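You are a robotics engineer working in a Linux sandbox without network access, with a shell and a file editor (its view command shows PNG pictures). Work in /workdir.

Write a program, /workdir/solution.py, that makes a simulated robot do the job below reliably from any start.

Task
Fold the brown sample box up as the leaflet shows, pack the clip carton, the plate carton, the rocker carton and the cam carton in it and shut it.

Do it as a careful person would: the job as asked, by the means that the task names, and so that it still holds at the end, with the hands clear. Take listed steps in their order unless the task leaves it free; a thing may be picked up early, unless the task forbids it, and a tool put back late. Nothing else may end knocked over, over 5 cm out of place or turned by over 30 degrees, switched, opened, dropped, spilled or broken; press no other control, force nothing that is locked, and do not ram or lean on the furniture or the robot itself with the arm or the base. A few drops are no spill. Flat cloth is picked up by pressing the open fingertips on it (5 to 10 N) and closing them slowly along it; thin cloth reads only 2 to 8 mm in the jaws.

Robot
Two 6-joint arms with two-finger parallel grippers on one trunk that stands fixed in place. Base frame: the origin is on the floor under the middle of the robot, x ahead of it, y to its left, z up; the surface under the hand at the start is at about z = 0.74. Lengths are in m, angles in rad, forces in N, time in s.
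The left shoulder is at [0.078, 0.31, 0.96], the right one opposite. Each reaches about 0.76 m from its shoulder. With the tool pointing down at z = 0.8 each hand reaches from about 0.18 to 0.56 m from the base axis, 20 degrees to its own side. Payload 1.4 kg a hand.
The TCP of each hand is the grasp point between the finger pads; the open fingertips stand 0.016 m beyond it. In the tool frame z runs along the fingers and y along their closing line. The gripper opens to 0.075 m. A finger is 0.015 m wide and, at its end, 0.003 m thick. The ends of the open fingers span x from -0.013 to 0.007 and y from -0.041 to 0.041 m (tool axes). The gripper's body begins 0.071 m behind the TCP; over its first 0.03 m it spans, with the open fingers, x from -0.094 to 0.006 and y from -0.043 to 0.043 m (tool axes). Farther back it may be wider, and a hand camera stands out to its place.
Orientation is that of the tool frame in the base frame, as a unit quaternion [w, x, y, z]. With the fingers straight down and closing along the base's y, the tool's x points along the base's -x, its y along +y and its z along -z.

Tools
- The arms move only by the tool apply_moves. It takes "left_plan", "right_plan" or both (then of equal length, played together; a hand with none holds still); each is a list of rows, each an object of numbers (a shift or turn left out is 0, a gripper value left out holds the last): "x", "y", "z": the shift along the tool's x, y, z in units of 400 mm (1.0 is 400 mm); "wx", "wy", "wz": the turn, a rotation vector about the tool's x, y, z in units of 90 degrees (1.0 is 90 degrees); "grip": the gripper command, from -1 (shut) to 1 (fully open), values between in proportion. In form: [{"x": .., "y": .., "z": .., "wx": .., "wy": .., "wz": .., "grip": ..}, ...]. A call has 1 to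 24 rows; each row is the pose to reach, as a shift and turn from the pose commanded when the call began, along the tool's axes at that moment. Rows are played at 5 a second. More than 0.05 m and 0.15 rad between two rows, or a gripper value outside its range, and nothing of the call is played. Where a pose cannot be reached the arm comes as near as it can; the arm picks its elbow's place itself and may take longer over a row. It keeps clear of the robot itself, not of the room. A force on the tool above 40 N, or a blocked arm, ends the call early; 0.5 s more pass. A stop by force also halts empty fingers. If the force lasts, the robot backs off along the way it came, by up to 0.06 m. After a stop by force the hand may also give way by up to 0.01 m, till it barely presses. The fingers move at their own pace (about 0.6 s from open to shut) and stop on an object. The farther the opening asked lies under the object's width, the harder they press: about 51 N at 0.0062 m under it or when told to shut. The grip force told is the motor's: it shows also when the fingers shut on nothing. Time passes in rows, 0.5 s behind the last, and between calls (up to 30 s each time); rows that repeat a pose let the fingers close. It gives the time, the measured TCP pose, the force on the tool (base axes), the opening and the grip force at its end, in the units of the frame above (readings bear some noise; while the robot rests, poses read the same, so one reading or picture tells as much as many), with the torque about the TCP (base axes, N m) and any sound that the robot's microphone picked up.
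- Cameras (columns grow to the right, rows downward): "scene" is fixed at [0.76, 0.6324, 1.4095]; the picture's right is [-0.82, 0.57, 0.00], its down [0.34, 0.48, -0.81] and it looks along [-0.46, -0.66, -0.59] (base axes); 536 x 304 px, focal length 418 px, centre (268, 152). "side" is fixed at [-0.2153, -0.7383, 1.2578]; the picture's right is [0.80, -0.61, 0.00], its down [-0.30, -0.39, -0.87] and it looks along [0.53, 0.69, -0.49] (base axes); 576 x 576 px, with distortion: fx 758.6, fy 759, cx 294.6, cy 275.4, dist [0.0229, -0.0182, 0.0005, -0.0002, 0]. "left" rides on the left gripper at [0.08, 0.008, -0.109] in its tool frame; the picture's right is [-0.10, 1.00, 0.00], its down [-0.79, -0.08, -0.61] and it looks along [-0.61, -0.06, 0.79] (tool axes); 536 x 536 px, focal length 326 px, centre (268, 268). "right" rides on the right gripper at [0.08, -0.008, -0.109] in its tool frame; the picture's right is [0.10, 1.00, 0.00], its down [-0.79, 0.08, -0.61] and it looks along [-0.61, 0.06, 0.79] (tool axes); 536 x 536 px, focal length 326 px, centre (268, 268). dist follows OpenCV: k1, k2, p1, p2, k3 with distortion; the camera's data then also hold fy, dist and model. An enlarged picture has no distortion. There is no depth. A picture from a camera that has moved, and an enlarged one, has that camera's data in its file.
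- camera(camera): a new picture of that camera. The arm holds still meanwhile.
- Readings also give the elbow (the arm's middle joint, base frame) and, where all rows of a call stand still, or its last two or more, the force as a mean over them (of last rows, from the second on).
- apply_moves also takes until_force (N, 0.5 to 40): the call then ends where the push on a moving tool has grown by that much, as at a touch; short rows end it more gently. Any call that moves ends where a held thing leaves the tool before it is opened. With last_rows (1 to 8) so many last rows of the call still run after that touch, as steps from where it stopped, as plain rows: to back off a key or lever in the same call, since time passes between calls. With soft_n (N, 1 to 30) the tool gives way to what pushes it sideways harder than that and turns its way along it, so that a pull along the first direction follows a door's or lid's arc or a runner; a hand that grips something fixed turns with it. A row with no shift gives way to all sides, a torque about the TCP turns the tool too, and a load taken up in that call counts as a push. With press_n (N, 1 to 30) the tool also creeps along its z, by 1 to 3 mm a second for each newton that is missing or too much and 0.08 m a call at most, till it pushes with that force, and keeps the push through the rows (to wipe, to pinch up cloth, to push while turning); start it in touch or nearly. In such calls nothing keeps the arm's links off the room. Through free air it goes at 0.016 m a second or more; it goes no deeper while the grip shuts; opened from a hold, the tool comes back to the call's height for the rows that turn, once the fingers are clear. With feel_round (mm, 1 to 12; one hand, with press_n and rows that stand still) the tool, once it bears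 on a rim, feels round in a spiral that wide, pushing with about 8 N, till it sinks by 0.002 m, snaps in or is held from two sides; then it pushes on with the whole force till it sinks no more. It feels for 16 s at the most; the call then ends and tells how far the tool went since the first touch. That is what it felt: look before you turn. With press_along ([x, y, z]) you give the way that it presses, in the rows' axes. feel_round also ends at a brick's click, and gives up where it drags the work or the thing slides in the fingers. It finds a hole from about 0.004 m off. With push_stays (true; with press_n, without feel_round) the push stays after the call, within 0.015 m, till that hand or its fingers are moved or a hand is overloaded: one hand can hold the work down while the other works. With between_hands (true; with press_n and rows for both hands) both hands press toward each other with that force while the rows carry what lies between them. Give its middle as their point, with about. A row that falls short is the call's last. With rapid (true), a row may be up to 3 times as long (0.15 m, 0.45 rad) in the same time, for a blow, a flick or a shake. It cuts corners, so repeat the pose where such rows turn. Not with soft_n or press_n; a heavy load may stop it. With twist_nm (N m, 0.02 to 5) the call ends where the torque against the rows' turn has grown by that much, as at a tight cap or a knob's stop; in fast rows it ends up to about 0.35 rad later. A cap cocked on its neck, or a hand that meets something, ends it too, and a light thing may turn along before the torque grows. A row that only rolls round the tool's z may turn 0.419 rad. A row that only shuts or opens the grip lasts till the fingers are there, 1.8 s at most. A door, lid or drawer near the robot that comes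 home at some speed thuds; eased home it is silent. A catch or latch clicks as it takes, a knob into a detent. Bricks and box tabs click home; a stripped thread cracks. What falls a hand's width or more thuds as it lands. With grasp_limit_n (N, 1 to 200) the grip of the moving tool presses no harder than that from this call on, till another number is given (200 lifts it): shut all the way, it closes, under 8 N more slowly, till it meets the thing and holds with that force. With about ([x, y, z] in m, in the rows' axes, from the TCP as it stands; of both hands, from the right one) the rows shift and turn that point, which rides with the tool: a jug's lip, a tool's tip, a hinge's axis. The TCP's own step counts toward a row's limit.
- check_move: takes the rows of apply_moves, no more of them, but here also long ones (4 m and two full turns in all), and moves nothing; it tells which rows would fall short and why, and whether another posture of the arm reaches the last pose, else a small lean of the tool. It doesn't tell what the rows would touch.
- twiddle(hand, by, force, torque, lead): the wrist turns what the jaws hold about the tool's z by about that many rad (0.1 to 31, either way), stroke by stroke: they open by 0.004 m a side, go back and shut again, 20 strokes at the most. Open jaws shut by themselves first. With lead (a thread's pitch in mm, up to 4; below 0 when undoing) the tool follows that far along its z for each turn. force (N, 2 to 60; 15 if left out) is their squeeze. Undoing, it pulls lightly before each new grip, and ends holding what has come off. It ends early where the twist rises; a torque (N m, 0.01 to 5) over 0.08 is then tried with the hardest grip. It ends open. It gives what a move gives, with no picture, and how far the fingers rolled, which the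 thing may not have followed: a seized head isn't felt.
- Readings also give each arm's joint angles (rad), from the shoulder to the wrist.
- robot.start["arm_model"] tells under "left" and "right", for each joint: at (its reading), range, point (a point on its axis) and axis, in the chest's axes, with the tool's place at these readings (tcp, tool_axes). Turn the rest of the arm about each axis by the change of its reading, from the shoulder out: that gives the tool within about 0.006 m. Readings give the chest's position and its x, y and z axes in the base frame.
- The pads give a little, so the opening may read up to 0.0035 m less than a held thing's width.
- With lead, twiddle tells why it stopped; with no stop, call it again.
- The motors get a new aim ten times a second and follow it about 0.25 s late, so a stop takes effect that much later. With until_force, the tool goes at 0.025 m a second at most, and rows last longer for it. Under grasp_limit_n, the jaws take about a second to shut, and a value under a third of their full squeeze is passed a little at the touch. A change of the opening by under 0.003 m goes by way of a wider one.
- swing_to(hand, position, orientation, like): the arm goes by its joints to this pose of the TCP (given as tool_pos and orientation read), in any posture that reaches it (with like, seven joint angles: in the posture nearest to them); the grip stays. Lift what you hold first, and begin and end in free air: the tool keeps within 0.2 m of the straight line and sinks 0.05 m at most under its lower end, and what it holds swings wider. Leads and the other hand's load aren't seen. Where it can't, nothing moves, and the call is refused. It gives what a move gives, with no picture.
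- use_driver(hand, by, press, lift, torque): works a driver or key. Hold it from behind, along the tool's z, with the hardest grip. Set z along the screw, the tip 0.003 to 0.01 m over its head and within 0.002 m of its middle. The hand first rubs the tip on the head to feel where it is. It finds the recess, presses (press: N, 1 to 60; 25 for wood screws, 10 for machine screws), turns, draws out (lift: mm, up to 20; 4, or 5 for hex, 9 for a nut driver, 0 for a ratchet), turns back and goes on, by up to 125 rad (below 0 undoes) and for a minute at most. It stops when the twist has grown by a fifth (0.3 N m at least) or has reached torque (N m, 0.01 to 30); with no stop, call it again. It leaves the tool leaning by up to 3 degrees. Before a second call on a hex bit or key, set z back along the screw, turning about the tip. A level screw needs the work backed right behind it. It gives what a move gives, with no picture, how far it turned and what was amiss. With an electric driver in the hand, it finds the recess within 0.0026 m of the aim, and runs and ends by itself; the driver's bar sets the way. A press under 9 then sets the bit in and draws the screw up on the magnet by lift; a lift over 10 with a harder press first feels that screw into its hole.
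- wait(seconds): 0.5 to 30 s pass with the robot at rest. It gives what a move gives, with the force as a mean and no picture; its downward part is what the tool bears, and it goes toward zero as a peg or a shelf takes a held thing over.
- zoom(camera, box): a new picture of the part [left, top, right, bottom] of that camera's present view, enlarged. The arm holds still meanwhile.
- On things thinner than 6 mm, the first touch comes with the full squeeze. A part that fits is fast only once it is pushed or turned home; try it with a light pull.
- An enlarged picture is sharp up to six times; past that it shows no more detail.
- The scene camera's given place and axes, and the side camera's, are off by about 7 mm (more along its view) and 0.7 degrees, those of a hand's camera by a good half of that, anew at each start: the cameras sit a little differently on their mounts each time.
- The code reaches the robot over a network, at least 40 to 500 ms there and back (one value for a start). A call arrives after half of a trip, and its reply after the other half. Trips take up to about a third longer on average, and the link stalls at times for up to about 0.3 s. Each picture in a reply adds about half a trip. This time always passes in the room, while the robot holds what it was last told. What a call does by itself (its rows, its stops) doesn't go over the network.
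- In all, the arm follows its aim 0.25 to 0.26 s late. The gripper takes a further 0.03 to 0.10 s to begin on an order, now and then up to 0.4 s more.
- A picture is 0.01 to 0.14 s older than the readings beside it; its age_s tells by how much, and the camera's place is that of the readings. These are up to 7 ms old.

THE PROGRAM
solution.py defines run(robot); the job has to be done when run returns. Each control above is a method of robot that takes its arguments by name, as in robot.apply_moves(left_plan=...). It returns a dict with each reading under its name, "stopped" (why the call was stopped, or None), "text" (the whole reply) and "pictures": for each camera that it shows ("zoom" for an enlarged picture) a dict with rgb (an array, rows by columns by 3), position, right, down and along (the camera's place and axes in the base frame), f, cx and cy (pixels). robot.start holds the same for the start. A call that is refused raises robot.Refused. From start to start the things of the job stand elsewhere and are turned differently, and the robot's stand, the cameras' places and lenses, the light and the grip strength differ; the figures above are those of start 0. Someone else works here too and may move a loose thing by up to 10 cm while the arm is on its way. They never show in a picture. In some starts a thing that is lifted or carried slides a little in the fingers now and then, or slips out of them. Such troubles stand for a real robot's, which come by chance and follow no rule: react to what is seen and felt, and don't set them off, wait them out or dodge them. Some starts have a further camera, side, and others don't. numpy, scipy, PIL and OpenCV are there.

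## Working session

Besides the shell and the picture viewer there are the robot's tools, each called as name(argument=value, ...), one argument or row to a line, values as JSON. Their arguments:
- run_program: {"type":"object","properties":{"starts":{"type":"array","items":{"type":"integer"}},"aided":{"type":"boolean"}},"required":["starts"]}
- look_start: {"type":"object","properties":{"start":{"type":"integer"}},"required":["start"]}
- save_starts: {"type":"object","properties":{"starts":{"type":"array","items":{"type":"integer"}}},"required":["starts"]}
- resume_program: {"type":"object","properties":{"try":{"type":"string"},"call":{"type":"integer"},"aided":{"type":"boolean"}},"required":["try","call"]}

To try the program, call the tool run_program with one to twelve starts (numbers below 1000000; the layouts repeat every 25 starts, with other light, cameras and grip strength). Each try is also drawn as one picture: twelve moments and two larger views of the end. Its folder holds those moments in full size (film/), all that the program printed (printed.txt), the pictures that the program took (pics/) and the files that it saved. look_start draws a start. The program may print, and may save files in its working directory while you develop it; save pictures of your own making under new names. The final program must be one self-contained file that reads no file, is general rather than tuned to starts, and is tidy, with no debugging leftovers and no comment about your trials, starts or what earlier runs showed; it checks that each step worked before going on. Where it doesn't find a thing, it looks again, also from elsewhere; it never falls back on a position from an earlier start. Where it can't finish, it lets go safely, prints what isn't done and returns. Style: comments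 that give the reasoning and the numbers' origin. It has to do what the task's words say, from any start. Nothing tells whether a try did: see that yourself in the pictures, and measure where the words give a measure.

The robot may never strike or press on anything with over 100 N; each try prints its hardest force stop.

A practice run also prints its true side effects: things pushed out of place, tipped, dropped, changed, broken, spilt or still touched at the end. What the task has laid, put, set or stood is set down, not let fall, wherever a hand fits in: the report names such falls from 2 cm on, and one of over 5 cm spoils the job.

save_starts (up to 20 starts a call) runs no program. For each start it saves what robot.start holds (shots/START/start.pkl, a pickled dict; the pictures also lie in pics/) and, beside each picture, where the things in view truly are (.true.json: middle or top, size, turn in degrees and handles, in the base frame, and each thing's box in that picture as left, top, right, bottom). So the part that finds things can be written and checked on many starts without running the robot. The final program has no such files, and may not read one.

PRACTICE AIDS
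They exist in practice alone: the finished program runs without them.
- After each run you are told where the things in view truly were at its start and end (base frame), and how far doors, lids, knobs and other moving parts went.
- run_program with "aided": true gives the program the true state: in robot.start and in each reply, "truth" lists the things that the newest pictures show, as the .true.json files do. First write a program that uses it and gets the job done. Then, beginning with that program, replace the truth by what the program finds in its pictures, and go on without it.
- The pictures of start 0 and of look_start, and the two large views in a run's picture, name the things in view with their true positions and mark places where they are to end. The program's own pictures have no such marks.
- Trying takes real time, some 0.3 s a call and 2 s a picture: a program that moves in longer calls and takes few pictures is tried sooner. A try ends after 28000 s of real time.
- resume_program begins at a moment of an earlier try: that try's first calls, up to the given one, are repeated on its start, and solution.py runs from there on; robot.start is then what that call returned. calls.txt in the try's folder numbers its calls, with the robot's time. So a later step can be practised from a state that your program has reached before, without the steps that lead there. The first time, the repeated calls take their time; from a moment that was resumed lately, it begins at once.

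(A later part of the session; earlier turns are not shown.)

```bash
cd /workdir && ls && wc -l src/*.py exp/*.py && cat src/00_head.py src/10_kin.py src/20_box.py
```

```text
__pycache__
cal11.pkl
exp
last.sh
mk.sh
mock.py
mont.py
old
pics
runs
shots
solution.py
src
start0
t0.py
t1.py
t2.py
t3.py
t4.py
t5.py
t6.py
t7.py
t8.py
t9.py
v
  104 src/00_head.py
  108 src/10_kin.py
   67 src/20_box.py
  131 src/30_rig.py
  147 src/40_plan.py
  310 src/50_steps.py
   77 src/70_job.py
   21 exp/aid11.py
   77 exp/arm0.py
   50 exp/cal11.py
   46 exp/dev.py
   22 exp/e1.py
   16 exp/e10.py
    5 exp/e11.py
   10 exp/e12.py
   10 exp/e2.py
   17 exp/e3.py
   15 exp/e4.py
   18 exp/e5.py
   19 exp/e6.py
   33 exp/e7.py
   12 exp/e8.py
    7 exp/e9.py
   35 exp/fit0.py
   72 exp/lib1.py
   23 exp/p1.py
 1452 total
import itertools
import math
from collections import namedtuple

import cv2
import numpy as np
from scipy import ndimage, optimize
from scipy.spatial.distance import cdist
from scipy.spatial.transform import Rotation

MM = 1e-3
DEG = math.pi / 180
X, Y, Z = np.eye(3)
SIDES = ("right", "left")
OTHER = {"left": "right", "right": "left"}
TABLE = 0.74


class Setback(Exception):
    """A step did not go as planned; it may be tried again after a new look."""


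# ---------------------------------------------------------------- poses (4 x 4 matrices)

def sin(degrees):
    return math.sin(degrees * DEG)


def cos(degrees):
    return math.cos(degrees * DEG)


def unit(v):
    v = np.asarray(v, float)
    return v / np.maximum(np.linalg.norm(v, axis=-1, keepdims=True), 1e-12)


def heading(degrees):
    return np.array([cos(degrees), sin(degrees), 0.0])


def bearing(v):
    return math.atan2(v[1], v[0]) / DEG


def rot(vector):
    """Rotation matrix of a rotation vector."""
    return cv2.Rodrigues(np.asarray(vector, float))[0]


def rotvec(R):
    return Rotation.from_matrix(R).as_rotvec()


def pose(R=np.eye(3), p=(0, 0, 0)):
    T = np.zeros(np.shape(R)[:-2] + (4, 4))
    T[..., :3, :3], T[..., :3, 3], T[..., 3, 3] = R, p, 1
    return T


def nudge(v):
    """The pose of six numbers: a rotation vector and a shift."""
    return pose(rot(v[:3]), v[3:])


def on_table(x, y, yaw):
    return pose(rot(Z * yaw * DEG), (x, y, TABLE))


def turned(point, vector):
    """A turn about an axis through a point."""
    R = rot(vector)
    return pose(R, point - R @ point)


def inv(T):
    return np.linalg.inv(T)


def apply(T, points):
    return np.asarray(points, float) @ T[:3, :3].T + T[:3, 3]


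def blend(A, B, t):
    """The pose a fraction t of the way from A to B."""
    turn = rotvec(A[:3, :3].T @ B[:3, :3])
    return pose(A[:3, :3] @ rot(t * turn), A[:3, 3] + t * (B[:3, 3] - A[:3, 3]))


def apart(A, B):
    """Distance and angle between two poses."""
    c = (np.trace(A[:3, :3].T @ B[:3, :3]) - 1) / 2
    return np.linalg.norm(A[:3, 3] - B[:3, 3]), math.acos(min(1.0, max(-1.0, c)))


def wrap(degrees, period=360):
    return (degrees + period / 2) % period - period / 2


def block_distance(points, low, high):
    """How far points lie outside an axis-parallel block."""
    return np.linalg.norm(np.maximum(np.maximum(low - points, points - high), 0), axis=-1)


# ---------------------------------------------------------------- the arms' geometry

# Link sizes, worked out from robot.start["arm_model"]; both arms are built alike.
SHOULDER_OUT, UPPER_ARM, WRIST_LINK = 0.02, 0.264, 0.074
FOREARM, FOREARM_KINK = math.hypot(0.245, 0.06), math.atan2(0.06, 0.245)
WRIST_TO_TCP = np.array([0.044, 0.0, 0.1663])
ARM_BASE = {"left": np.array([0.06, 0.3, 0.96]), "right": np.array([0.06, -0.3, 0.96])}
JOINT_LOW = np.array([-2.583, -1.536, 0.035, -1.536, -1.536, -2.059])
JOINT_HIGH = np.array([2.583, 2.059, 3.054, 1.536, 1.536, 2.059])
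STIFFNESS = np.array([80.0, 80.0, 80.0, 10.0, 10.0, 10.0])  # N m per rad that a joint is pushed off its aim
FULL_GAP, TIP = 75.0, 16.0  # mm: the widest opening, and the fingertips beyond the TCP

# The hand as balls, in mm of the tool frame. A finger is a triangular plate: its edge on the camera's
# side (+x) is straight, the other one slopes, and it thickens on the outside. Rows: x, z, radius.
FINGER_BALLS = np.array([(6, 14, 2), (-7, 14, 2), (5, 0, 3), (-19, 0, 3), (3, -15, 5), (-13, -16, 5), (-30, -17, 5),
                         (0, -31, 8), (-21, -33, 8), (-43, -36, 8), (-4, -56, 15), (-30, -56, 15), (-56, -58, 14),
                         (-82, -66, 13)]) * MM
# Rows: x, y, z, radius. The rail plate, the motor with its plug, the knuckle, the camera and its stalk.
BODY_BALLS = np.array([(-14, 24, -80, 25), (-14, -24, -80, 25), (-74, 24, -80, 25), (-74, -24, -80, 25),
                       (-44, 0, -105, 34), (-44, 0, -138, 34), (-85, 0, -108, 18), (-44, 0, -170, 45),
                       (83, 0, -125, 25), (45, 0, -130, 15), (10, 0, -136, 15)]) * MM
ARM_RADII = np.array([40, 48, 42, 42, 45, 55, 42, 42]) * MM
RADII = np.r_[FINGER_BALLS[:, 2], FINGER_BALLS[:, 2], BODY_BALLS[:, 3], ARM_RADII]
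FINGERS, BEHIND_FINGERS = slice(0, 2 * len(FINGER_BALLS)), slice(2 * len(FINGER_BALLS), None)


def dot(a, b):
    return (a * b).sum(-1)


def chain(side, q):
    """Points on the six joints' axes, those axes, and the tool's pose, for any array of joint angles.

    The joints are counted the same way for both arms: yaw, shoulder, elbow, wrist pitch,
    wrist sideways (0 is straight) and roll.
    """
    yaw, lift, bend, wrist_pitch, sideways, roll = np.moveaxis(q, -1, 0)[..., None]
    out, across = np.cos(yaw) * X + np.sin(yaw) * Y, np.cos(yaw) * Y - np.sin(yaw) * X

    def lean(angle):
        return np.sin(angle) * out + np.cos(angle) * Z

    shoulder = ARM_BASE[side] + SHOULDER_OUT * out
    elbow = shoulder + UPPER_ARM * lean(lift)
    wrist = elbow + FOREARM * lean(lift + bend - FOREARM_KINK)
    pitch = lift + bend + wrist_pitch
    link, x0 = lean(pitch), lean(pitch + math.pi / 2)
    knuckle = wrist + WRIST_LINK * link
    z = np.cos(sideways) * link - np.sin(sideways) * across
    y0 = np.cos(sideways) * across + np.sin(sideways) * link
    R = np.stack([np.cos(roll) * x0 + np.sin(roll) * y0, np.cos(roll) * y0 - np.sin(roll) * x0, z], -1)
    points = np.stack([shoulder - SHOULDER_OUT * out, shoulder, elbow, wrist, knuckle, knuckle], -2)
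    axes = np.stack([Z + 0 * z, across, across, across, x0, z], -2)
    return points, axes, pose(R, knuckle + R @ WRIST_TO_TCP)


def joints_for(side, T):
    """Joint angles for tool poses (elbow up)."""
    R = T[..., :3, :3]
    knuckle = T[..., :3, 3] - R @ WRIST_TO_TCP - ARM_BASE[side]
    out = unit(knuckle * (1, 1, 0))
    across, z = np.cross(Z, out), R[..., 2]
    sideways = np.arcsin(np.clip(-dot(z, across), -1, 1))
    pitch = np.arctan2(dot(z, out), z[..., 2]) % (2 * math.pi)
    x0 = np.cos(pitch)[..., None] * out - np.sin(pitch)[..., None] * Z
    roll = np.arctan2(-dot(R[..., 1], x0), dot(R[..., 0], x0))
    r = dot(knuckle, out) - SHOULDER_OUT - WRIST_LINK * np.sin(pitch)
    h = knuckle[..., 2] - WRIST_LINK * np.cos(pitch)
    bend = np.arccos(np.clip((r * r + h * h - UPPER_ARM ** 2 - FOREARM ** 2) / (2 * UPPER_ARM * FOREARM), -1, 1))
    lift = np.arctan2(r, h) - np.arctan2(FOREARM * np.sin(bend), UPPER_ARM + FOREARM * np.cos(bend))
    bend = bend + FOREARM_KINK
    return np.stack([np.arctan2(out[..., 1], out[..., 0]), lift, bend, pitch - lift - bend, sideways, roll], -1)


def joint_room(q):
    """The least room to a limit in rad. An elbow within 0.2 rad of straight counts as at its limit."""
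    return np.minimum(np.minimum(q - JOINT_LOW, JOINT_HIGH - q).min(-1), (q[..., 2] - FOREARM_KINK - 0.2) / 2)


def wind_up(side, q, force, at):
    """How far the soft joints must be aimed past q for the hand to push with a force at a point."""
    points, axes, _ = chain(side, q)
    return dot(np.cross(axes, at[..., None, :] - points), force[..., None, :]) / STIFFNESS


def weight_torques(side, q):
    """What the arm's own weight loads each joint with (link masses in kg, usual for arms of this size)."""
    points, axes, T = chain(side, q)
    middles = (points[..., 1:5, :] + points[..., 2:6, :]) / 2
    centres = [*np.moveaxis(middles, -2, 0), T[..., :3, :] @ (-0.035, 0, -0.095, 1)]
    return sum(-9.81 * mass * np.cross(axes, centre[..., None, :] - points)[..., 2] * (np.arange(6) < borne_by)
               for mass, centre, borne_by in zip((1.47, 0.98, 0.47, 0.4, 0.7), centres, range(2, 7)))


def balls(side, q, gap):
    """Centres of the balls (see RADII) that stand for an arm; gap is the jaws' opening in mm."""
    points, _, T = chain(side, q)
    x, z, r = FINGER_BALLS.T
    local = np.vstack([np.c_[x, r, z], np.c_[x, -r, z], BODY_BALLS[:, :3]])
    slide = np.r_[np.ones(len(r)), -np.ones(len(r)), np.zeros(len(BODY_BALLS))][:, None] * Y
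    local = local + np.asarray(gap)[..., None, None] * MM / 2 * slide
    hand = local @ np.swapaxes(T[..., :3, :3], -1, -2) + T[..., None, :3, 3]
    _, shoulder, elbow, wrist, knuckle, _ = np.moveaxis(points, -2, 0)
    links = [(wrist + knuckle) / 2] + [wrist + t * (elbow - wrist) for t in (0, 0.25, 0.5, 0.75, 1)]
    links += [elbow + t * (shoulder - elbow) for t in (0.25, 0.5)]
    return np.concatenate([hand, np.stack(links, -2)], -2)


# ---------------------------------------------------------------- the box

# The blank as measured in the hand cameras' pictures, in mm. Its frame lies on the table under the middle
# of the base, with y toward the front wall and x toward the left side. A panel has a parent, the direction
# in which it leads away from its crease, where the crease and its far edge lie in that direction, and an outline.
Panel = namedtuple("Panel", "parent out crease edge outline")
CARD = 3.0
HALF_BASE, WALL = 76.5, 45.0


def make_panels():
    def both_halves(*half):
        return np.array(half + tuple((-x, y) for x, y in half[::-1]))

    panels = {
        "base": Panel(None, Y, 0, 0, both_halves((76.5, -76.5), (76.5, 76.5))),
        "front wall": Panel("base", Y, 76.5, 121.5, both_halves((76.5, 76.5), (78, 82), (78, 121.5))),
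        "wall top": Panel("front wall", Y, 121.5, 128.5, both_halves((73.2, 121.5), (73.2, 128.5))),
        "inner wall": Panel("wall top", Y, 128.5, 170.5, both_halves(
            (73.2, 128.5), (70.5, 170.5), (59, 170.5), (57, 173.5), (27, 173.5), (25, 170.5))),
        "back wall": Panel("base", -Y, 76.5, 121.5, both_halves((76.5, -121.5), (76.5, -76.5))),
        "lid": Panel("back wall", -Y, 121.5, 264.5, both_halves((72.3, -264.5), (72.3, -121.5))),
        "lid flap": Panel("lid", -Y, 264.5, 301, both_halves((55.7, -301), (67.3, -264.5))),
    }
    for name, s in (("left", 1), ("right", -1)):
        def mirrored(*corners):
            return (np.array(corners) * (s, 1))[::s]

        side = name + " side"
        panels[side] = Panel("base", s * X, 76.5, 121.5, mirrored(
            (76.5, -73.5), (121.5, -73.5), (121.5, 73.5), (76.5, 73.5)))
        panels[name + " front ear"] = Panel(side, Y, 73.5, 131.5, mirrored(
            (79.6, 73.5), (119.5, 73.5), (119.5, 110.6), (110, 131.5), (79.6, 131.5)))
        panels[name + " back ear"] = Panel(side, -Y, 73.5, 125, mirrored(
            (79.6, -73.5), (79.6, -125), (110, -125), (119.5, -105.5), (119.5, -73.5)))
        panels[name + " lid wing"] = Panel("lid", s * X, 72.3, 109.3, mirrored(
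            (72.3, -257.3), (109.3, -243.3), (109.3, -168.5), (102, -155.5), (94, -142), (87.7, -134.8),
            (80.5, -129.7), (72.3, -128)))
    return panels


PANELS = make_panels()
FLAT = dict.fromkeys(PANELS, 0.0)


def panel_poses(folds):
    """For each panel, the pose that takes it from the flat blank to where these fold angles put it."""
    poses = {None: np.eye(4)}
    for name, panel in PANELS.items():
        hinge = (panel.out * panel.crease + Z * CARD / 2) * MM
        axis = np.array([panel.out[1], -panel.out[0], 0])
        poses[name] = poses[panel.parent] @ turned(hinge, axis * folds[name] * DEG)
    del poses[None]
    return poses


def box_distance(points, folds):
    """How far points in the box frame lie from the panels that stand up."""
    distance = np.full(points.shape[:-1], 1.0)
    for name, T in panel_poses(folds).items():
        if T[2, 2] < cos(8):
            outline = PANELS[name].outline
            low, high = np.r_[outline.min(0), 0] * MM, np.r_[outline.max(0), CARD] * MM
            distance = np.minimum(distance, block_distance(apply(inv(T), points), low, high))
    return distance
```

```bash
cd /workdir && cat src/30_rig.py src/40_plan.py
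```

```text
# ---------------------------------------------------------------- driving the arms

# One pose of a motion: the tool's pose, the opening expected and the one asked for (mm), and the force
# that the hand is to push with (N) at a point of the tool.
Key = namedtuple("Key", "T gap grip force at")


def key(R, point, place, gap, grip=None, force=(0, 0, 0), at=None):
    """The tool turned by R, with its point (mm, tool frame) at a place (mm)."""
    T = pose(R, (np.asarray(place, float) - R @ point) * MM)
    return Key(T, gap, gap if grip is None else grip, np.asarray(force, float),
               np.asarray(point if at is None else at, float) * MM)


def raised(k, height):
    """A key lifted by so many mm, with no force."""
    return k._replace(T=pose(p=Z * height * MM) @ k.T, force=np.zeros(3))


def facing(camera_side, lean=0.0, toward=None):
    """Tool axes with the fingers down and the camera toward a bearing, the hand leaning toward another."""
    x = heading(camera_side)
    tipped = rot(np.cross(Z, heading(camera_side if toward is None else toward)) * lean * DEG)
    return tipped @ np.array([x, np.cross(-Z, x), -Z]).T


def lowest_corner(R, gap):
    corners = np.array([(x, s * (gap / 2 + 1.5), TIP) for x in (-7, 7) for s in (-1, 1)])
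    weights = np.exp(-(corners @ R[2] - (corners @ R[2]).min()))
    return weights @ corners / weights.sum()


class Arm:
    """What is known of one arm: its last command, and how its true pose differs from the one it reads."""

    def __init__(self, side, reply):
        self.side = side
        self.errors = np.zeros((4, 6))  # joint offsets, sag per N m, the stand's pose, the camera mount's pose
        self.read(reply)
        self.command, self.grip = self.reading, self.gap

    def read(self, reply):
        if self.side + "_tool_pos" in reply:
            w, *xyz = reply[self.side + "_orientation"]
            self.reading = pose(Rotation.from_quat([*xyz, w]).as_matrix(), reply[self.side + "_tool_pos"])
            self.gap = reply[self.side + "_opening"] / MM
            self.squeeze = reply[self.side + "_gripper_force"]
            self.force = np.array(reply[self.side + "_contact_force"])

    def true_pose(self, q, errors=None):
        offset, sag, stand, _ = self.errors if errors is None else errors
        return nudge(stand) @ chain(self.side, q + offset + sag * weight_torques(self.side, q))[2]

    @property
    def pose(self):
        return self.true_pose(joints_for(self.side, self.reading))

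    @property
    def balls(self):
        return balls(self.side, joints_for(self.side, self.pose), self.gap)

    def aim(self, frame, keys):
        """The joint angles to command so that the tool truly takes these keys and pushes as they say."""
        offset, sag, stand, _ = self.errors
        T = inv(nudge(stand)) @ frame @ np.array([k.T for k in keys])
        q = joints_for(self.side, T)
        at = (T[:, :3, :3] @ np.array([k.at for k in keys])[..., None])[..., 0] + T[:, :3, 3]
        push = wind_up(self.side, q, np.array([k.force for k in keys]) @ frame[:3, :3].T, at)
        return q - offset - sag * weight_torques(self.side, q) + push


class Rig:
    """The robot's calls. Rows count from the commanded pose, so that pose is kept track of here."""

    def __init__(self, robot):
        self.robot = robot
        self.arms = {side: Arm(side, robot.start) for side in SIDES}
        self.text = ""

    def call(self, name, **arguments):
        try:
            reply = getattr(self.robot, name)(**arguments)
        except self.robot.Refused as refusal:
            raise Setback(f"{name} was refused: {refusal}") from None
        for arm in self.arms.values():
            arm.read(reply)
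        self.text = reply["text"]
        return reply

    def check(self, arm, reply):
        if reply["stopped"] or "out of reach" in reply["text"]:
            arm.command, arm.grip = arm.reading, min(arm.grip, arm.gap)
            raise Setback(reply["stopped"] or f"the {arm.side} hand fell short")

    def swing(self, side, q):
        """Go through free air by the joints. The pose is absolute, which also rights the tracked command."""
        arm, T = self.arms[side], chain(side, q)[2]
        x, y, z, w = Rotation.from_matrix(T[:3, :3]).as_quat().tolist()
        like = np.insert(q * ((-1, 1, 1, 1, -1, -1) if side == "left" else 1) + (0, 0, 0, 0, math.pi / 2, 0), 2, 0)
        reply = self.call("swing_to", hand=side, position=T[:3, 3].tolist(), orientation=[w, x, y, z],
                          like=like.tolist())
        arm.command = T
        self.check(arm, reply)

    def play(self, side, targets, step, **options):
        """Go through commanded poses with their openings, at most step mm a row."""
        arm, rows = self.arms[side], []
        for (A, a), (B, b) in zip([(arm.command, arm.grip)] + targets, targets):
            distance, angle = apart(A, B)
            n = max(1, math.ceil(max(distance / MM / step, angle / 0.12, abs(b - a) / step / 2)))
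            rows += [(blend(A, B, i / n), a + (b - a) * i / n) for i in range(1, n + 1)]
        for first in range(0, len(rows), 24):
            plan = []
            for T, grip in rows[first:first + 24]:
                D = inv(arm.command) @ T
                numbers = np.r_[D[:3, 3] / 0.4, rotvec(D[:3, :3]) / (90 * DEG), np.clip(2 * grip / FULL_GAP - 1, -1, 1)]
                plan.append(dict(zip(("x", "y", "z", "wx", "wy", "wz", "grip"), numbers.tolist())))
            reply = self.call("apply_moves", **{side + "_plan": plan}, **options)
            arm.command, arm.grip = T, grip
            self.check(arm, reply)

    def go(self, side, frame, keys, step=25, **options):
        poses = chain(side, self.arms[side].aim(frame, keys))[2]
        self.play(side, [(T, k.grip) for T, k in zip(poses, keys)], step, **options)

    def set_grip(self, side, grip):
        arm = self.arms[side]
        if abs(arm.grip - grip) > 3:
            self.play(side, [(arm.command, grip)], 40)


# ---------------------------------------------------------------- planning

BEAM = np.array([[-0.2, -0.45, 0.79], [0.16, 0.45, 0.865]])  # the crossbeam that the arms stand on
ROOM_NEEDED, ROOM_WANTED = 0.006, 0.03
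ROOM_PER_RAD = 0.2  # to weigh a joint's room to its limit against a distance

# One way to do a step: a hand, its keys by phase, and how much less it is liked (in m of room).
Way = namedtuple("Way", "side phases dislike")
# What the other hand does meanwhile: its ways to press, during which phases, and the box's shape then.
Help = namedtuple("Help", "ways phases folds")
Plan = namedtuple("Plan", "score room way helps")


def keys_of(way):
    return [k for keys in way.phases.values() for k in keys]


def outline_of(way):
    """A few keys that stand for the whole motion, each with the name of its phase."""
    return [(phase, keys[i]) for phase, keys in way.phases.items() for i in sorted({0, len(keys) // 2, len(keys) - 1})]


def between(a, b):
    """The least distance between two arms, for each row of poses of the first against all poses of the second."""
    b = b.reshape(-1, 3)
    d = (cdist(a.reshape(-1, 3), b) - np.tile(RADII, len(b) // len(RADII))).min(1)
    return (d.reshape(a.shape[:-1]) - RADII).reshape(len(a), -1).min(1)


def pressing(side, R, point, place, press, dislike):
    """The way to press down with the fingertips. The jaws stay ajar, or they would count as gripping."""
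    down = key(R, point, place, 4, force=-press * Z)
    above = down._replace(T=pose(p=(Z - R[:, 2]) * (48 - place[2] / 2) * MM) @ down.T, force=np.zeros(3))
    return Way(side, {"above": [above], "down": [down]}, dislike)


def pins(spots):
    """Ways to pin the blank. Card on this table has a friction of about 0.45, so 22 N withstand 10 N sideways."""
    leans = [(0, 0)] + list(itertools.product((22, 40, 52), range(0, 360, 30)))
    ways = []
    for spot, camera_side, (lean, toward) in itertools.product(spots, range(0, 360, 45), leans):
        R = facing(camera_side, lean, toward)
        ways += [pressing(side, R, lowest_corner(R, 4), (*spot, CARD), 22, lean * 1e-4) for side in SIDES]
    return ways


class Planner:
    """Chooses among ways by the room that they leave to the joints' limits and to all that is in the way."""

    def __init__(self, arms, scene):
        self.arms, self.scene = arms, scene

    def static_room(self, side, centres):
        hand, r = centres[..., :-4, :], RADII[:-4]
        own = np.linalg.norm(hand[..., None, :] - centres[..., None, -2:, :], axis=-1).min(-1) - RADII[-1]
        stand = block_distance(hand, ARM_BASE[side] - 0.1 * Z, ARM_BASE[side] + 0.02 * Z) - 0.065
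        room = np.minimum.reduce([own, stand, block_distance(hand, *BEAM), self.scene.leaflet_distance(hand)]) - r
        return np.minimum(room.min(-1), (hand[..., 2] - r - TABLE - 0.02)[..., BEHIND_FINGERS].min(-1))

    def key_room(self, side, frame, keys):
        """The room at each key, and the arm's balls there."""
        gaps = np.array([k.gap for k in keys])
        aims = self.arms[side].aim(frame, keys)
        q = joints_for(side, frame @ np.array([k.T for k in keys]))
        room = ROOM_PER_RAD * np.minimum(joint_room(aims), joint_room(q - self.arms[side].errors[0]))
        centres, fit = np.zeros((len(keys), len(RADII), 3)), room > 0
        centres[fit] = balls(side, q[fit], gaps[fit])
        # The robot holds back from itself by the commanded pose, so that one needs room too.
        aimed = (block_distance(balls(side, aims[fit], gaps[fit]), *BEAM) - RADII).min(-1) - 0.005
        room[fit] = np.minimum.reduce([room[fit], self.static_room(side, centres[fit]), aimed])
        return room, centres

    def rate(self, ways, side, frame, box, folds, touching):
        """(score, room, way, balls) of one hand's ways that fit. Fingers that are touching may meet the box."""
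        own, part = [way for way in ways if way.side == side], BEHIND_FINGERS if touching else slice(None)
        if not own:
            return []
        room, centres = self.key_room(side, frame, [k for way in own for _, k in outline_of(way)])
        room, centres = room.reshape(len(own), -1).min(1), centres.reshape(len(own), -1, len(RADII), 3)
        fit = np.flatnonzero(room > 0)
        distance = box_distance(apply(inv(box), centres[fit][:, :, part]), folds) - RADII[part]
        room[fit] = np.minimum(room[fit], distance.min((1, 2)))
        return [(min(room[i], ROOM_WANTED) - own[i].dislike, room[i], own[i], centres[i]) for i in fit if room[i] > 0]

    def plan(self, step, box):
        """The best way to do a step if the box lies so, with the other hand's part in it."""
        best, helpers = Plan(-1.0, -1.0, None, []), {}
        rated = [entry for side in SIDES for entry in self.rate(step.ways, side, box, box, step.folds, True)]
        for score, room, way, centres in sorted(rated, key=lambda entry: -entry[0]):
            if score <= best.score:
                break
            other, chosen = OTHER[way.side], []
            if other not in helpers:
                helpers[other] = [self.rate(h.ways, other, box, box, h.folds, False) for h in step.helps]
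            if not all(helpers[other]):
                continue
            for h, entries in zip(step.helps, helpers[other]):
                meanwhile = [h.phases is None or phase in h.phases for phase, _ in outline_of(way)]
                rooms = between(np.array([entry[3][-1] for entry in entries]), centres[meanwhile]) - 0.005
                rooms = np.minimum(rooms, [entry[1] for entry in entries])
                i = np.argmax(np.minimum(rooms, ROOM_WANTED) - [entry[2].dislike for entry in entries])
                room = min(room, rooms[i])
                chosen.append(entries[i][2])
            score = min(room, ROOM_WANTED) - sum(w.dislike for w in [way] + chosen)
            if score > best.score:
                best = Plan(score, room, way, chosen)
        return best

    def free_room(self, side, q, gap):
        """The room of an arm that is to touch nothing."""
        centres = balls(side, q, gap)
        box = box_distance(apply(inv(self.scene.box), centres), self.scene.folds) - RADII
        above = (centres[..., 2] - RADII).min(-1) - TABLE - 0.03
        return np.minimum.reduce([self.static_room(side, centres), box.min(-1), above,
                                  between(centres, self.arms[OTHER[side]].balls)])

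    def rests(self, side):
        """Postures high above the table, from the middle to the arm's own side."""
        s = 1 if side == "left" else -1
        poses = [pose(facing(180 + s * turn, lean), ARM_BASE[side] + reach * heading(s * turn) + height * Z)
                 for turn in (-35, -10, 15, 40, 70) for reach, height, lean in ((0.27, 0.0, 8), (0.36, 0.08, 25))]
        return joints_for(side, np.array(poses))

    def route(self, side, goal):
        """Postures to swing through to a goal: straight if that is clear, else by way of higher ones."""
        arm = self.arms[side]
        start = joints_for(side, arm.reading)

        def higher(q, height):
            return joints_for(side, pose(p=Z * height) @ chain(side, q)[2])

        def room(route):
            legs = [np.linspace(a, b, 3 + int(np.abs(b - a).max() / 0.15)) for a, b in zip([start] + route, route)]
            return self.free_room(side, np.vstack(legs), arm.gap).min()

        routes = [[goal]]
        for height in (0.05, 0.1, 0.16):
            routes += [[higher((start + goal) / 2, height), goal], [higher(start, height), higher(goal, height), goal]]
        for rest in sorted(self.rests(side), key=lambda q: abs(2 * q[0] - start[0] - goal[0])):
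            routes += [[rest, goal], [np.r_[rest[:5], start[5]], np.r_[rest[:5], goal[5]], goal]]
        enough = min(0.015, self.free_room(side, np.array([start, goal]), arm.gap).min() - 0.003)
        for route in routes:
            if all(joint_room(q) > 0.02 for q in route[:-1]) and room(route) >= enough:
                return route
        return None
```

```bash
cd /workdir && cat src/50_steps.py
```

```text
# ---------------------------------------------------------------- the folding steps

def stays(bent):
    """Where a crease comes to rest after it was bent so far: it gives back the first 14 degrees and 40 % of the rest."""
    return max(0.0, 0.6 * (bent - 14))


def jaw_axes(out, sense, tilt, lean):
    """Tool axes for jaws that close across a crease. out leads from the inner finger to the outer one; tilt
    raises the outer finger; lean turns the hand about the closing line, toward its camera."""
    y, z = sense * (out * cos(tilt) + Z * sin(tilt)), out * sin(tilt) - Z * cos(tilt)
    return np.array([np.cross(y, z), y, z]).T @ rot(-Y * lean * DEG)


class Step:
    """A piece of work on the box: its folds before, those that change, the ways to do it and the help it needs."""

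    def __init__(self, name, folds, result, ways, helps=()):
        self.name, self.folds, self.result, self.ways, self.helps = name, folds, result, ways, helps


class Pinch(Step):
    """Bend a panel at the blank's rim with one hand.

    The inner fingertip pins the blank behind the crease while the outer one presses on the panel's edge.
    Tilting the hand about the inner tip then lifts the edge by friction. From a panel that already stands
    high enough, shutting the jaws goes on to fold it over. A flat panel takes three pinches.
    """

    PRESS = 22  # N; with less the inner tip slides

    def __init__(self, folds, name, wanted):
        panel, angle = PANELS[name], folds[name]
        crease = PANELS["wall top"].crease if name == "inner wall" else panel.crease
        self.out, self.length, self.angle = panel.out, panel.edge - crease, angle
        self.middle = panel.out * crease + (-205 * Y if "wing" in name else 0)
        self.rise = self.length * sin(angle)
        self.inset = min(self.length + 6, FULL_GAP - 5 - self.length * cos(angle))
        self.passes = self.inset > self.length + 3  # the edge can swing past the inner finger
        if not self.passes:
            self.inset = min(31, self.inset)
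        self.tilt = 30 if angle < 50 else 25
        self.folding = self.span(self.tilt)[0] > 52
        self.bent = self.tilt + self.span(self.tilt)[0]
        if self.folding:
            self.bent = min(178 if self.passes else 135, wanted / 0.6 + 14)
        ways = [self.way(*style) for style in itertools.product(SIDES, (1, -1), (0, 8, 16))]
        super().__init__(name, folds, {name: stays(self.bent)}, ways)

    def span(self, tilt):
        """The angle between panel and closing line, and the opening, while the edge sticks to the finger."""
        steep = math.asin(min(0.9, (self.rise + self.inset * sin(tilt)) / self.length)) / DEG
        steep = max(steep, self.angle)
        return steep, self.length * cos(steep) + self.inset * cos(tilt)

    def way(self, side, sense, lean):
        def at(tilt, gap, press=0, grip=None, pull=0, share=0, height=CARD):
            tip = np.array([7 if lean else 0, -sense * gap / 2, TIP])
            return key(jaw_axes(self.out, sense, tilt, lean), tip, self.middle - self.inset * self.out + height * Z,
                       gap, grip, -press * Z - pull * self.out, tip + share * sense * gap * Y)

        # At a flat panel the outer tip goes down onto the table, a card's thickness lower, and bears some of the press.
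        low, share = (-2.3, 0.12) if self.angle < 10 else (0, 0)
        first, last = self.span(0)[1], self.span(self.tilt)[1]
        phases = {
            "above": [at(low, FULL_GAP, height=70)],
            "near": [at(low, FULL_GAP, height=max(15, self.rise + 10))],
            "press": [at(low, FULL_GAP), at(low, FULL_GAP, 6, share=share), at(low, FULL_GAP, self.PRESS, share=share)],
            "grip": [at(low, gap, self.PRESS, share=share) for gap in np.arange(70, first, -5)]
            + [at(low, first, self.PRESS, first - 10, 3, share)] * 3,
            "lift": [at(tilt, self.span(tilt)[1], self.PRESS, self.span(tilt)[1] - 20, 4)
                     for tilt in np.linspace(low + 5, self.tilt, 6)],
        }
        if self.folding:
            # The outer tip runs down the closing line till it meets the panel's face at the angle wanted.
            shut = self.inset * (cos(self.tilt) + sin(self.tilt) / math.tan((min(self.bent, 150) - self.tilt) * DEG))
            fold = [at(self.tilt, gap, self.PRESS, gap - 3, 5) for gap in np.linspace(max(shut, last - 20), shut, 6)]
            if self.bent > 150:
                # From there it comes down on the panel.
                down = math.atan2(CARD + (self.inset - shut) * math.tan((180 - self.bent) * DEG), shut) / DEG
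                fold += [at(tilt, shut - 3, self.PRESS, pull=2, share=0.3) for tilt in np.linspace(self.tilt, down, 5)]
            phases["fold"] = fold + fold[-1:] * 12
            phases["ease"] = fold[5:6]
        phases["open"] = [at(self.tilt, FULL_GAP, self.PRESS / 2)]
        phases["leave"] = [at(self.tilt, FULL_GAP, height=15), at(10, FULL_GAP, height=75)]
        return Way(side, phases, lean * 4e-4)

    def run(self, hands):
        hands.go("near")
        hands.go("press", 5)
        # A flat edge needs a hard squeeze to stick to the finger; later on that would only shift the blank.
        hands.go("grip", 40, grasp_limit_n=18 if self.angle < 10 else 9)
        hands.go("lift", 40)
        if self.folding:
            hands.go("fold", 40, grasp_limit_n=20)
            hands.go("ease")
        hands.go("open", 6)
        hands.go("leave")


class Ear(Step):
    """Turn an ear in while the other hand pins the blank.

    A creased side is so limp that a push on its ear only tips it. So the jaws first shut on the ear askew,
    which breaks its crease and keeps the side upright. Then the outer finger sweeps it far round.
    """

    ASKEW, SWEPT, HEIGHT = 50, 125, 25

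    def __init__(self, folds, name):
        panel = PANELS[name]
        self.along, self.across, self.length = panel.out, PANELS[panel.parent].out, panel.edge - panel.crease
        self.corner = (HALF_BASE + 1) * self.across + panel.crease * self.along + self.HEIGHT * Z
        self.slant = 36 * cos(folds[panel.parent]) * self.across
        self.angle = min(self.ASKEW, max(0, folds[name]))
        ways = [self.way(*style) for style in itertools.product(SIDES, (1, -1), (0, 15, 30))]
        spots = [(0, -150), (0, -210)] if self.along[1] > 0 else [(0, 150), (-40, 150)]
        super().__init__(name, folds, {name: 88}, ways, [Help(pins(spots), None, folds)])

    def ray(self, angle):
        return self.along * cos(angle) - self.across * sin(angle)

    def way(self, side, sense, lean):
        # sense 1 has the fingers' straight edge toward the crease. At the height of the ear's top
        # their edges lie this far from their tip's corner, toward the crease:
        ray, R = self.ray, facing(bearing(-sense * self.ray(self.ASKEW)), lean)
        edge = 20 * math.tan(lean * DEG) if sense > 0 else 15 + 17 * math.tan((38 - lean) * DEG)
        grasp = self.length - (28 if sense > 0 else 9) + (edge if sense > 0 else 0)

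        def at(place, gap, force=(0, 0, 0)):
            return key(R, (7, 0, TIP), self.corner + place, gap, force=force)

        def sweep(angle):
            radius = np.interp(angle, (self.ASKEW, 90), (grasp - edge, self.length - 22))
            finger = radius * ray(angle) + edge * ray(self.ASKEW) - CARD / 2 * ray(angle + 90)
            return at(finger + 35 * ray(self.ASKEW + 90), 70, 1.5 * ray(angle + 90))

        def nip(past, inside, outside, push=0):
            """The fingers astride the side, so far from it, and so far past the ear's crease."""
            place = self.corner + (edge - past) * self.along + (outside - inside) / 2 * self.across
            return key(facing(bearing(-sense * self.along), lean), (7, 0, TIP), place, inside + outside,
                       force=-push * self.along)

        first = at(grasp * ray(self.angle) + self.slant, 56)
        turning = zip(np.linspace(self.angle, self.ASKEW, 6), np.linspace(1, 0, 6), (42, 30, 22, 14, 6, 0))
        gripping = [at(grasp * ray(angle) + part * self.slant, gap) for angle, part, gap in turning]
        behind, far = nip(-35, 34, 28), self.length - 20
        return Way(side, {
            "above": [raised(first, 55)],
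            "down": [first],
            "grip": gripping + gripping[-1:],
            "open": [sweep(self.ASKEW)],
            "sweep": [sweep(angle) for angle in (*np.linspace(self.ASKEW + 10, self.SWEPT, 7), self.SWEPT)],
            "hop": [sweep(90), raised(sweep(55), 5), raised(sweep(55), 40), raised(behind, 40), behind],
            "nip": [nip(0, 34, 28, 1), nip(far - 12, 30, 28, 2), nip(far - 4, 26, 2, 2), nip(far - 4, 24, 2, 2)],
            "shut": [nip(far, 16, 2, 1), nip(far, 10, 2)] + [nip(far, 6, 2)] * 6,
            "leave": [nip(far - 12, 26, 1), nip(-12, 34, 1), nip(-12, 34, 28), raised(nip(-12, 34, 28), 55)],
        }, lean * (3e-4 if sense > 0 else 1e-4))

    def run(self, hands):
        hands.go("down", 15)
        hands.go("grip", grasp_limit_n=15)
        hands.go("open", 6)
        hands.go("sweep")
        hands.go("hop")
        hands.go("nip", 10)
        hands.go("shut")
        hands.go("leave")


class Roll(Step):
    """Raise the front wall, roll the inner wall over the ears and press it home, while the other hand pins the base.

    The shut fingers get under the inner wall's lifted edge and take it up. Then the jaws open, the
    inner tip pushing the inner wall down while the outer one backs the front wall, and shut on both.
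    """

    def __init__(self, folds):
        self.wall = folds["front wall"]
        ways = [self.way(*style) for style in itertools.product(SIDES, (1, -1), (5, 15, 28), (-35, -25), (-40, 0, 40))]
        result = {name: 90 for name in PANELS if "front" in name or "side" in name or name in ("wall top", "inner wall")}
        # The fingertips' long side lies across the wall's top, so that they can't miss it.
        seats = [pressing(side, facing(camera_side, lean, 0), (0, 0, TIP), (x, HALF_BASE - 5, WALL + 4), 30, abs(lean) * 2e-4)
                 for side, camera_side, lean, x in itertools.product(SIDES, (-130, -110, -90, -70, -50, 50, 70, 90, 110, 130),
                                                                     range(-45, 46, 15), (-58, 58))]
        helps = [Help(pins([(0, -30), (0, -15)]), None, folds), Help(seats, ["held"], FLAT)]
        super().__init__("front wall", folds, result, ways, helps)

    def way(self, side, sense, lean, under, x):
        def at(ahead, height, tilt, gap=3, force=(0, 0), grip=None):
            return key(jaw_axes(Y, sense, tilt, lean), (7, -sense * gap / 2, TIP), (x, HALF_BASE + ahead, height),
                       gap, grip, (0, *force))

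        def rising(angle, radius, push):
            return at(radius * cos(angle) + 4 * sin(angle), 2 + radius * sin(angle), under,
                      force=(-push * sin(angle) - cos(angle), push * cos(angle)))

        def rolled(angle, press, short=0, reach=36):
            """The inner tip on the inner wall, which points so far below the level; the outer tip stays put."""
            ahead, height = -4 - reach * cos(angle) - 4 * sin(angle), 54 - (reach + 4) * sin(angle)
            gap = math.hypot(2 - ahead, height - 20)
            return at(ahead, height, math.atan2(20 - height, max(2 - ahead, 25)) / DEG, gap, (0, -press), gap - short)

        return Way(side, {
            "above": [at(108, 70, under)],
            "down": [at(108, 4, under)],
            "raise": [at(87, 4, under)] + [rising(angle, 86 - angle / 7, 2.5) for angle in range(10, 91, 10)],
            "over": [at(-15, 74, under, 30, (-2, -1)), at(-34, 58, under, 50, (0, -4))],
            "tuck": [at(-38, 42, -30, 50, (0, -5))] * 2,
            "close": [rolled(30, 6), rolled(40, 7)],
            "push": [rolled(50, 8, 3), rolled(60, 8, 4), rolled(60, 8, 4)],
            "shut": [rolled(75, 8, 6), rolled(90, 8, 10), rolled(90, 8, 12), rolled(90, 8, 12)],
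            "held": [at(-8.5, 22, 3, 10, (0, -4), 0)] * 2,
            "open": [at(-40, 22, 0, FULL_GAP)],
            "leave": [at(-40, 50, 0, FULL_GAP), at(-20, 100, 0, FULL_GAP)],
        }, abs(lean - 15) * 2e-4 + (under + 35) * 3e-4)

    def run(self, hands):
        hands.go("down")
        hands.go("raise", 10)
        hands.go("over", 8)
        hands.go("tuck", 5)
        hands.go("close", 4, grasp_limit_n=10)
        hands.go("push", 4, grasp_limit_n=25)
        hands.go("shut", 4, grasp_limit_n=200)
        hands.go("held", 4, grasp_limit_n=25)
        hands.press(1)
        hands.go("held", 4, grasp_limit_n=8)
        hands.let_up()
        hands.go("open", 6)
        hands.go("leave")


def lid_point(back, lid, along, inward=0.0):
    """Where a point lies (y, z in mm) that is so far along the lid from its crease and so far off its inner face."""
    total = back + lid
    return np.array([-HALF_BASE - WALL * cos(back) - along * cos(total) + inward * sin(total),
                     CARD / 2 + WALL * sin(back) + along * sin(total) + inward * cos(total)])


class LiftLid(Step):
    """Lift the lid by a wing, held so lightly that it swivels between the pads. That breaks the back wall's crease."""

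    UP = 62

    def __init__(self, folds):
        ways = [self.way(*style) for style in itertools.product(SIDES, (1, -1), (90, -90), (0, 15))]
        super().__init__("back wall", folds, {"back wall": stays(self.UP)}, ways, [Help(pins([(0, 0), (0, 30)]), None, folds)])

    def way(self, side, wing, camera_side, lean):
        def at(angle, gap, pull=0):
            R = facing(camera_side, lean + angle / 4, 90)
            return key(R, (0, 0, 8), (wing * 72.3, *lid_point(angle, 0, 100, 22)), gap, gap if gap > 3 else 0,
                       pull * (Z * cos(angle) + Y * sin(angle)))

        return Way(side, {
            "above": [raised(at(0, 45), 60)],
            "down": [at(0, 45)],
            "grip": [at(0, 3)] * 3,
            "lift": [at(angle, 3, 1.3) for angle in np.linspace(5, self.UP, 9)],
            "lower": [at(angle, 3) for angle in np.linspace(self.UP - 8, stays(self.UP), 4)],
            "open": [at(stays(self.UP), 45)],
            "leave": [raised(at(stays(self.UP), 45), 55)],
        }, lean * 2e-4)

    def run(self, hands):
        hands.go("down")
        hands.go("grip", 6, grasp_limit_n=10)
        hands.go("lift")
        hands.go("lower")
        hands.go("open", 10)
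        hands.go("leave")


class Shut(Step):
    def __init__(self, folds):
        self.back = folds["back wall"]
        ways = [self.way(*style) for style in itertools.product(SIDES, (1, -1), (5, 20))]
        seats = [pressing(side, facing(camera_side, lean, 0), (0, 0, TIP), (x, HALF_BASE - 2, WALL + 3), 15, abs(lean) * 2e-4)
                 for side, camera_side, lean, x in itertools.product(SIDES, (-110, -90, -70, 70, 90, 110),
                                                                     range(-45, 46, 15), (-66, 66))]
        super().__init__("lid", folds, {"back wall": 90, "lid": 90}, ways, [Help(seats, None, {**FLAT, "back wall": 90, "lid": 55, "lid flap": 90})])

    def way(self, side, sense, lean):
        def at(back, lid, along, push=0, off=0):
            total = back + lid
            R = jaw_axes(-Y, sense, np.interp(total, (60, 150), (-40, -10)), lean)
            return key(R, (7, 0, TIP), (0, *lid_point(back, lid, along, -4 - off)), 4, force=push * (Y * sin(total) + Z * cos(total)))

        return Way(side, {
            "above": [raised(at(self.back, 0, 175, off=15), 50)],
            "down": [at(self.back, 0, 175, off=20)],
            "raise": [at(angle, 0, np.interp(angle, (40, 80), (140, 120)), 1.3) for angle in np.linspace(self.back - 5, 90, 9)],
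            "over": [at(90, angle, 115, 1.8) for angle in range(10, 41, 10)],
            "wings": [at(90, angle, 115, 1.8) for angle in range(45, 66, 5)],
            "flap": [at(90, 70, 100, 1.8), at(90, 80, 100, 2)],
            "home": [at(90, 90, 115, 8), at(90, 90, 150, 10)],
            "dwell": [at(90, 90, 150, 10)] * 40,
            "leave": [at(90, 90, 115, 0), raised(at(90, 90, 115), 60), raised(at(90, 90, 30), 140)],
        }, lean * 2e-4)

    def run(self, hands):
        for phase in ("down", "raise", "over", "wings"):
            hands.go(phase, 15)
        hands.let_up()
        for phase in ("flap", "home", "dwell"):
            hands.go(phase, 6)
        hands.go("leave")
```

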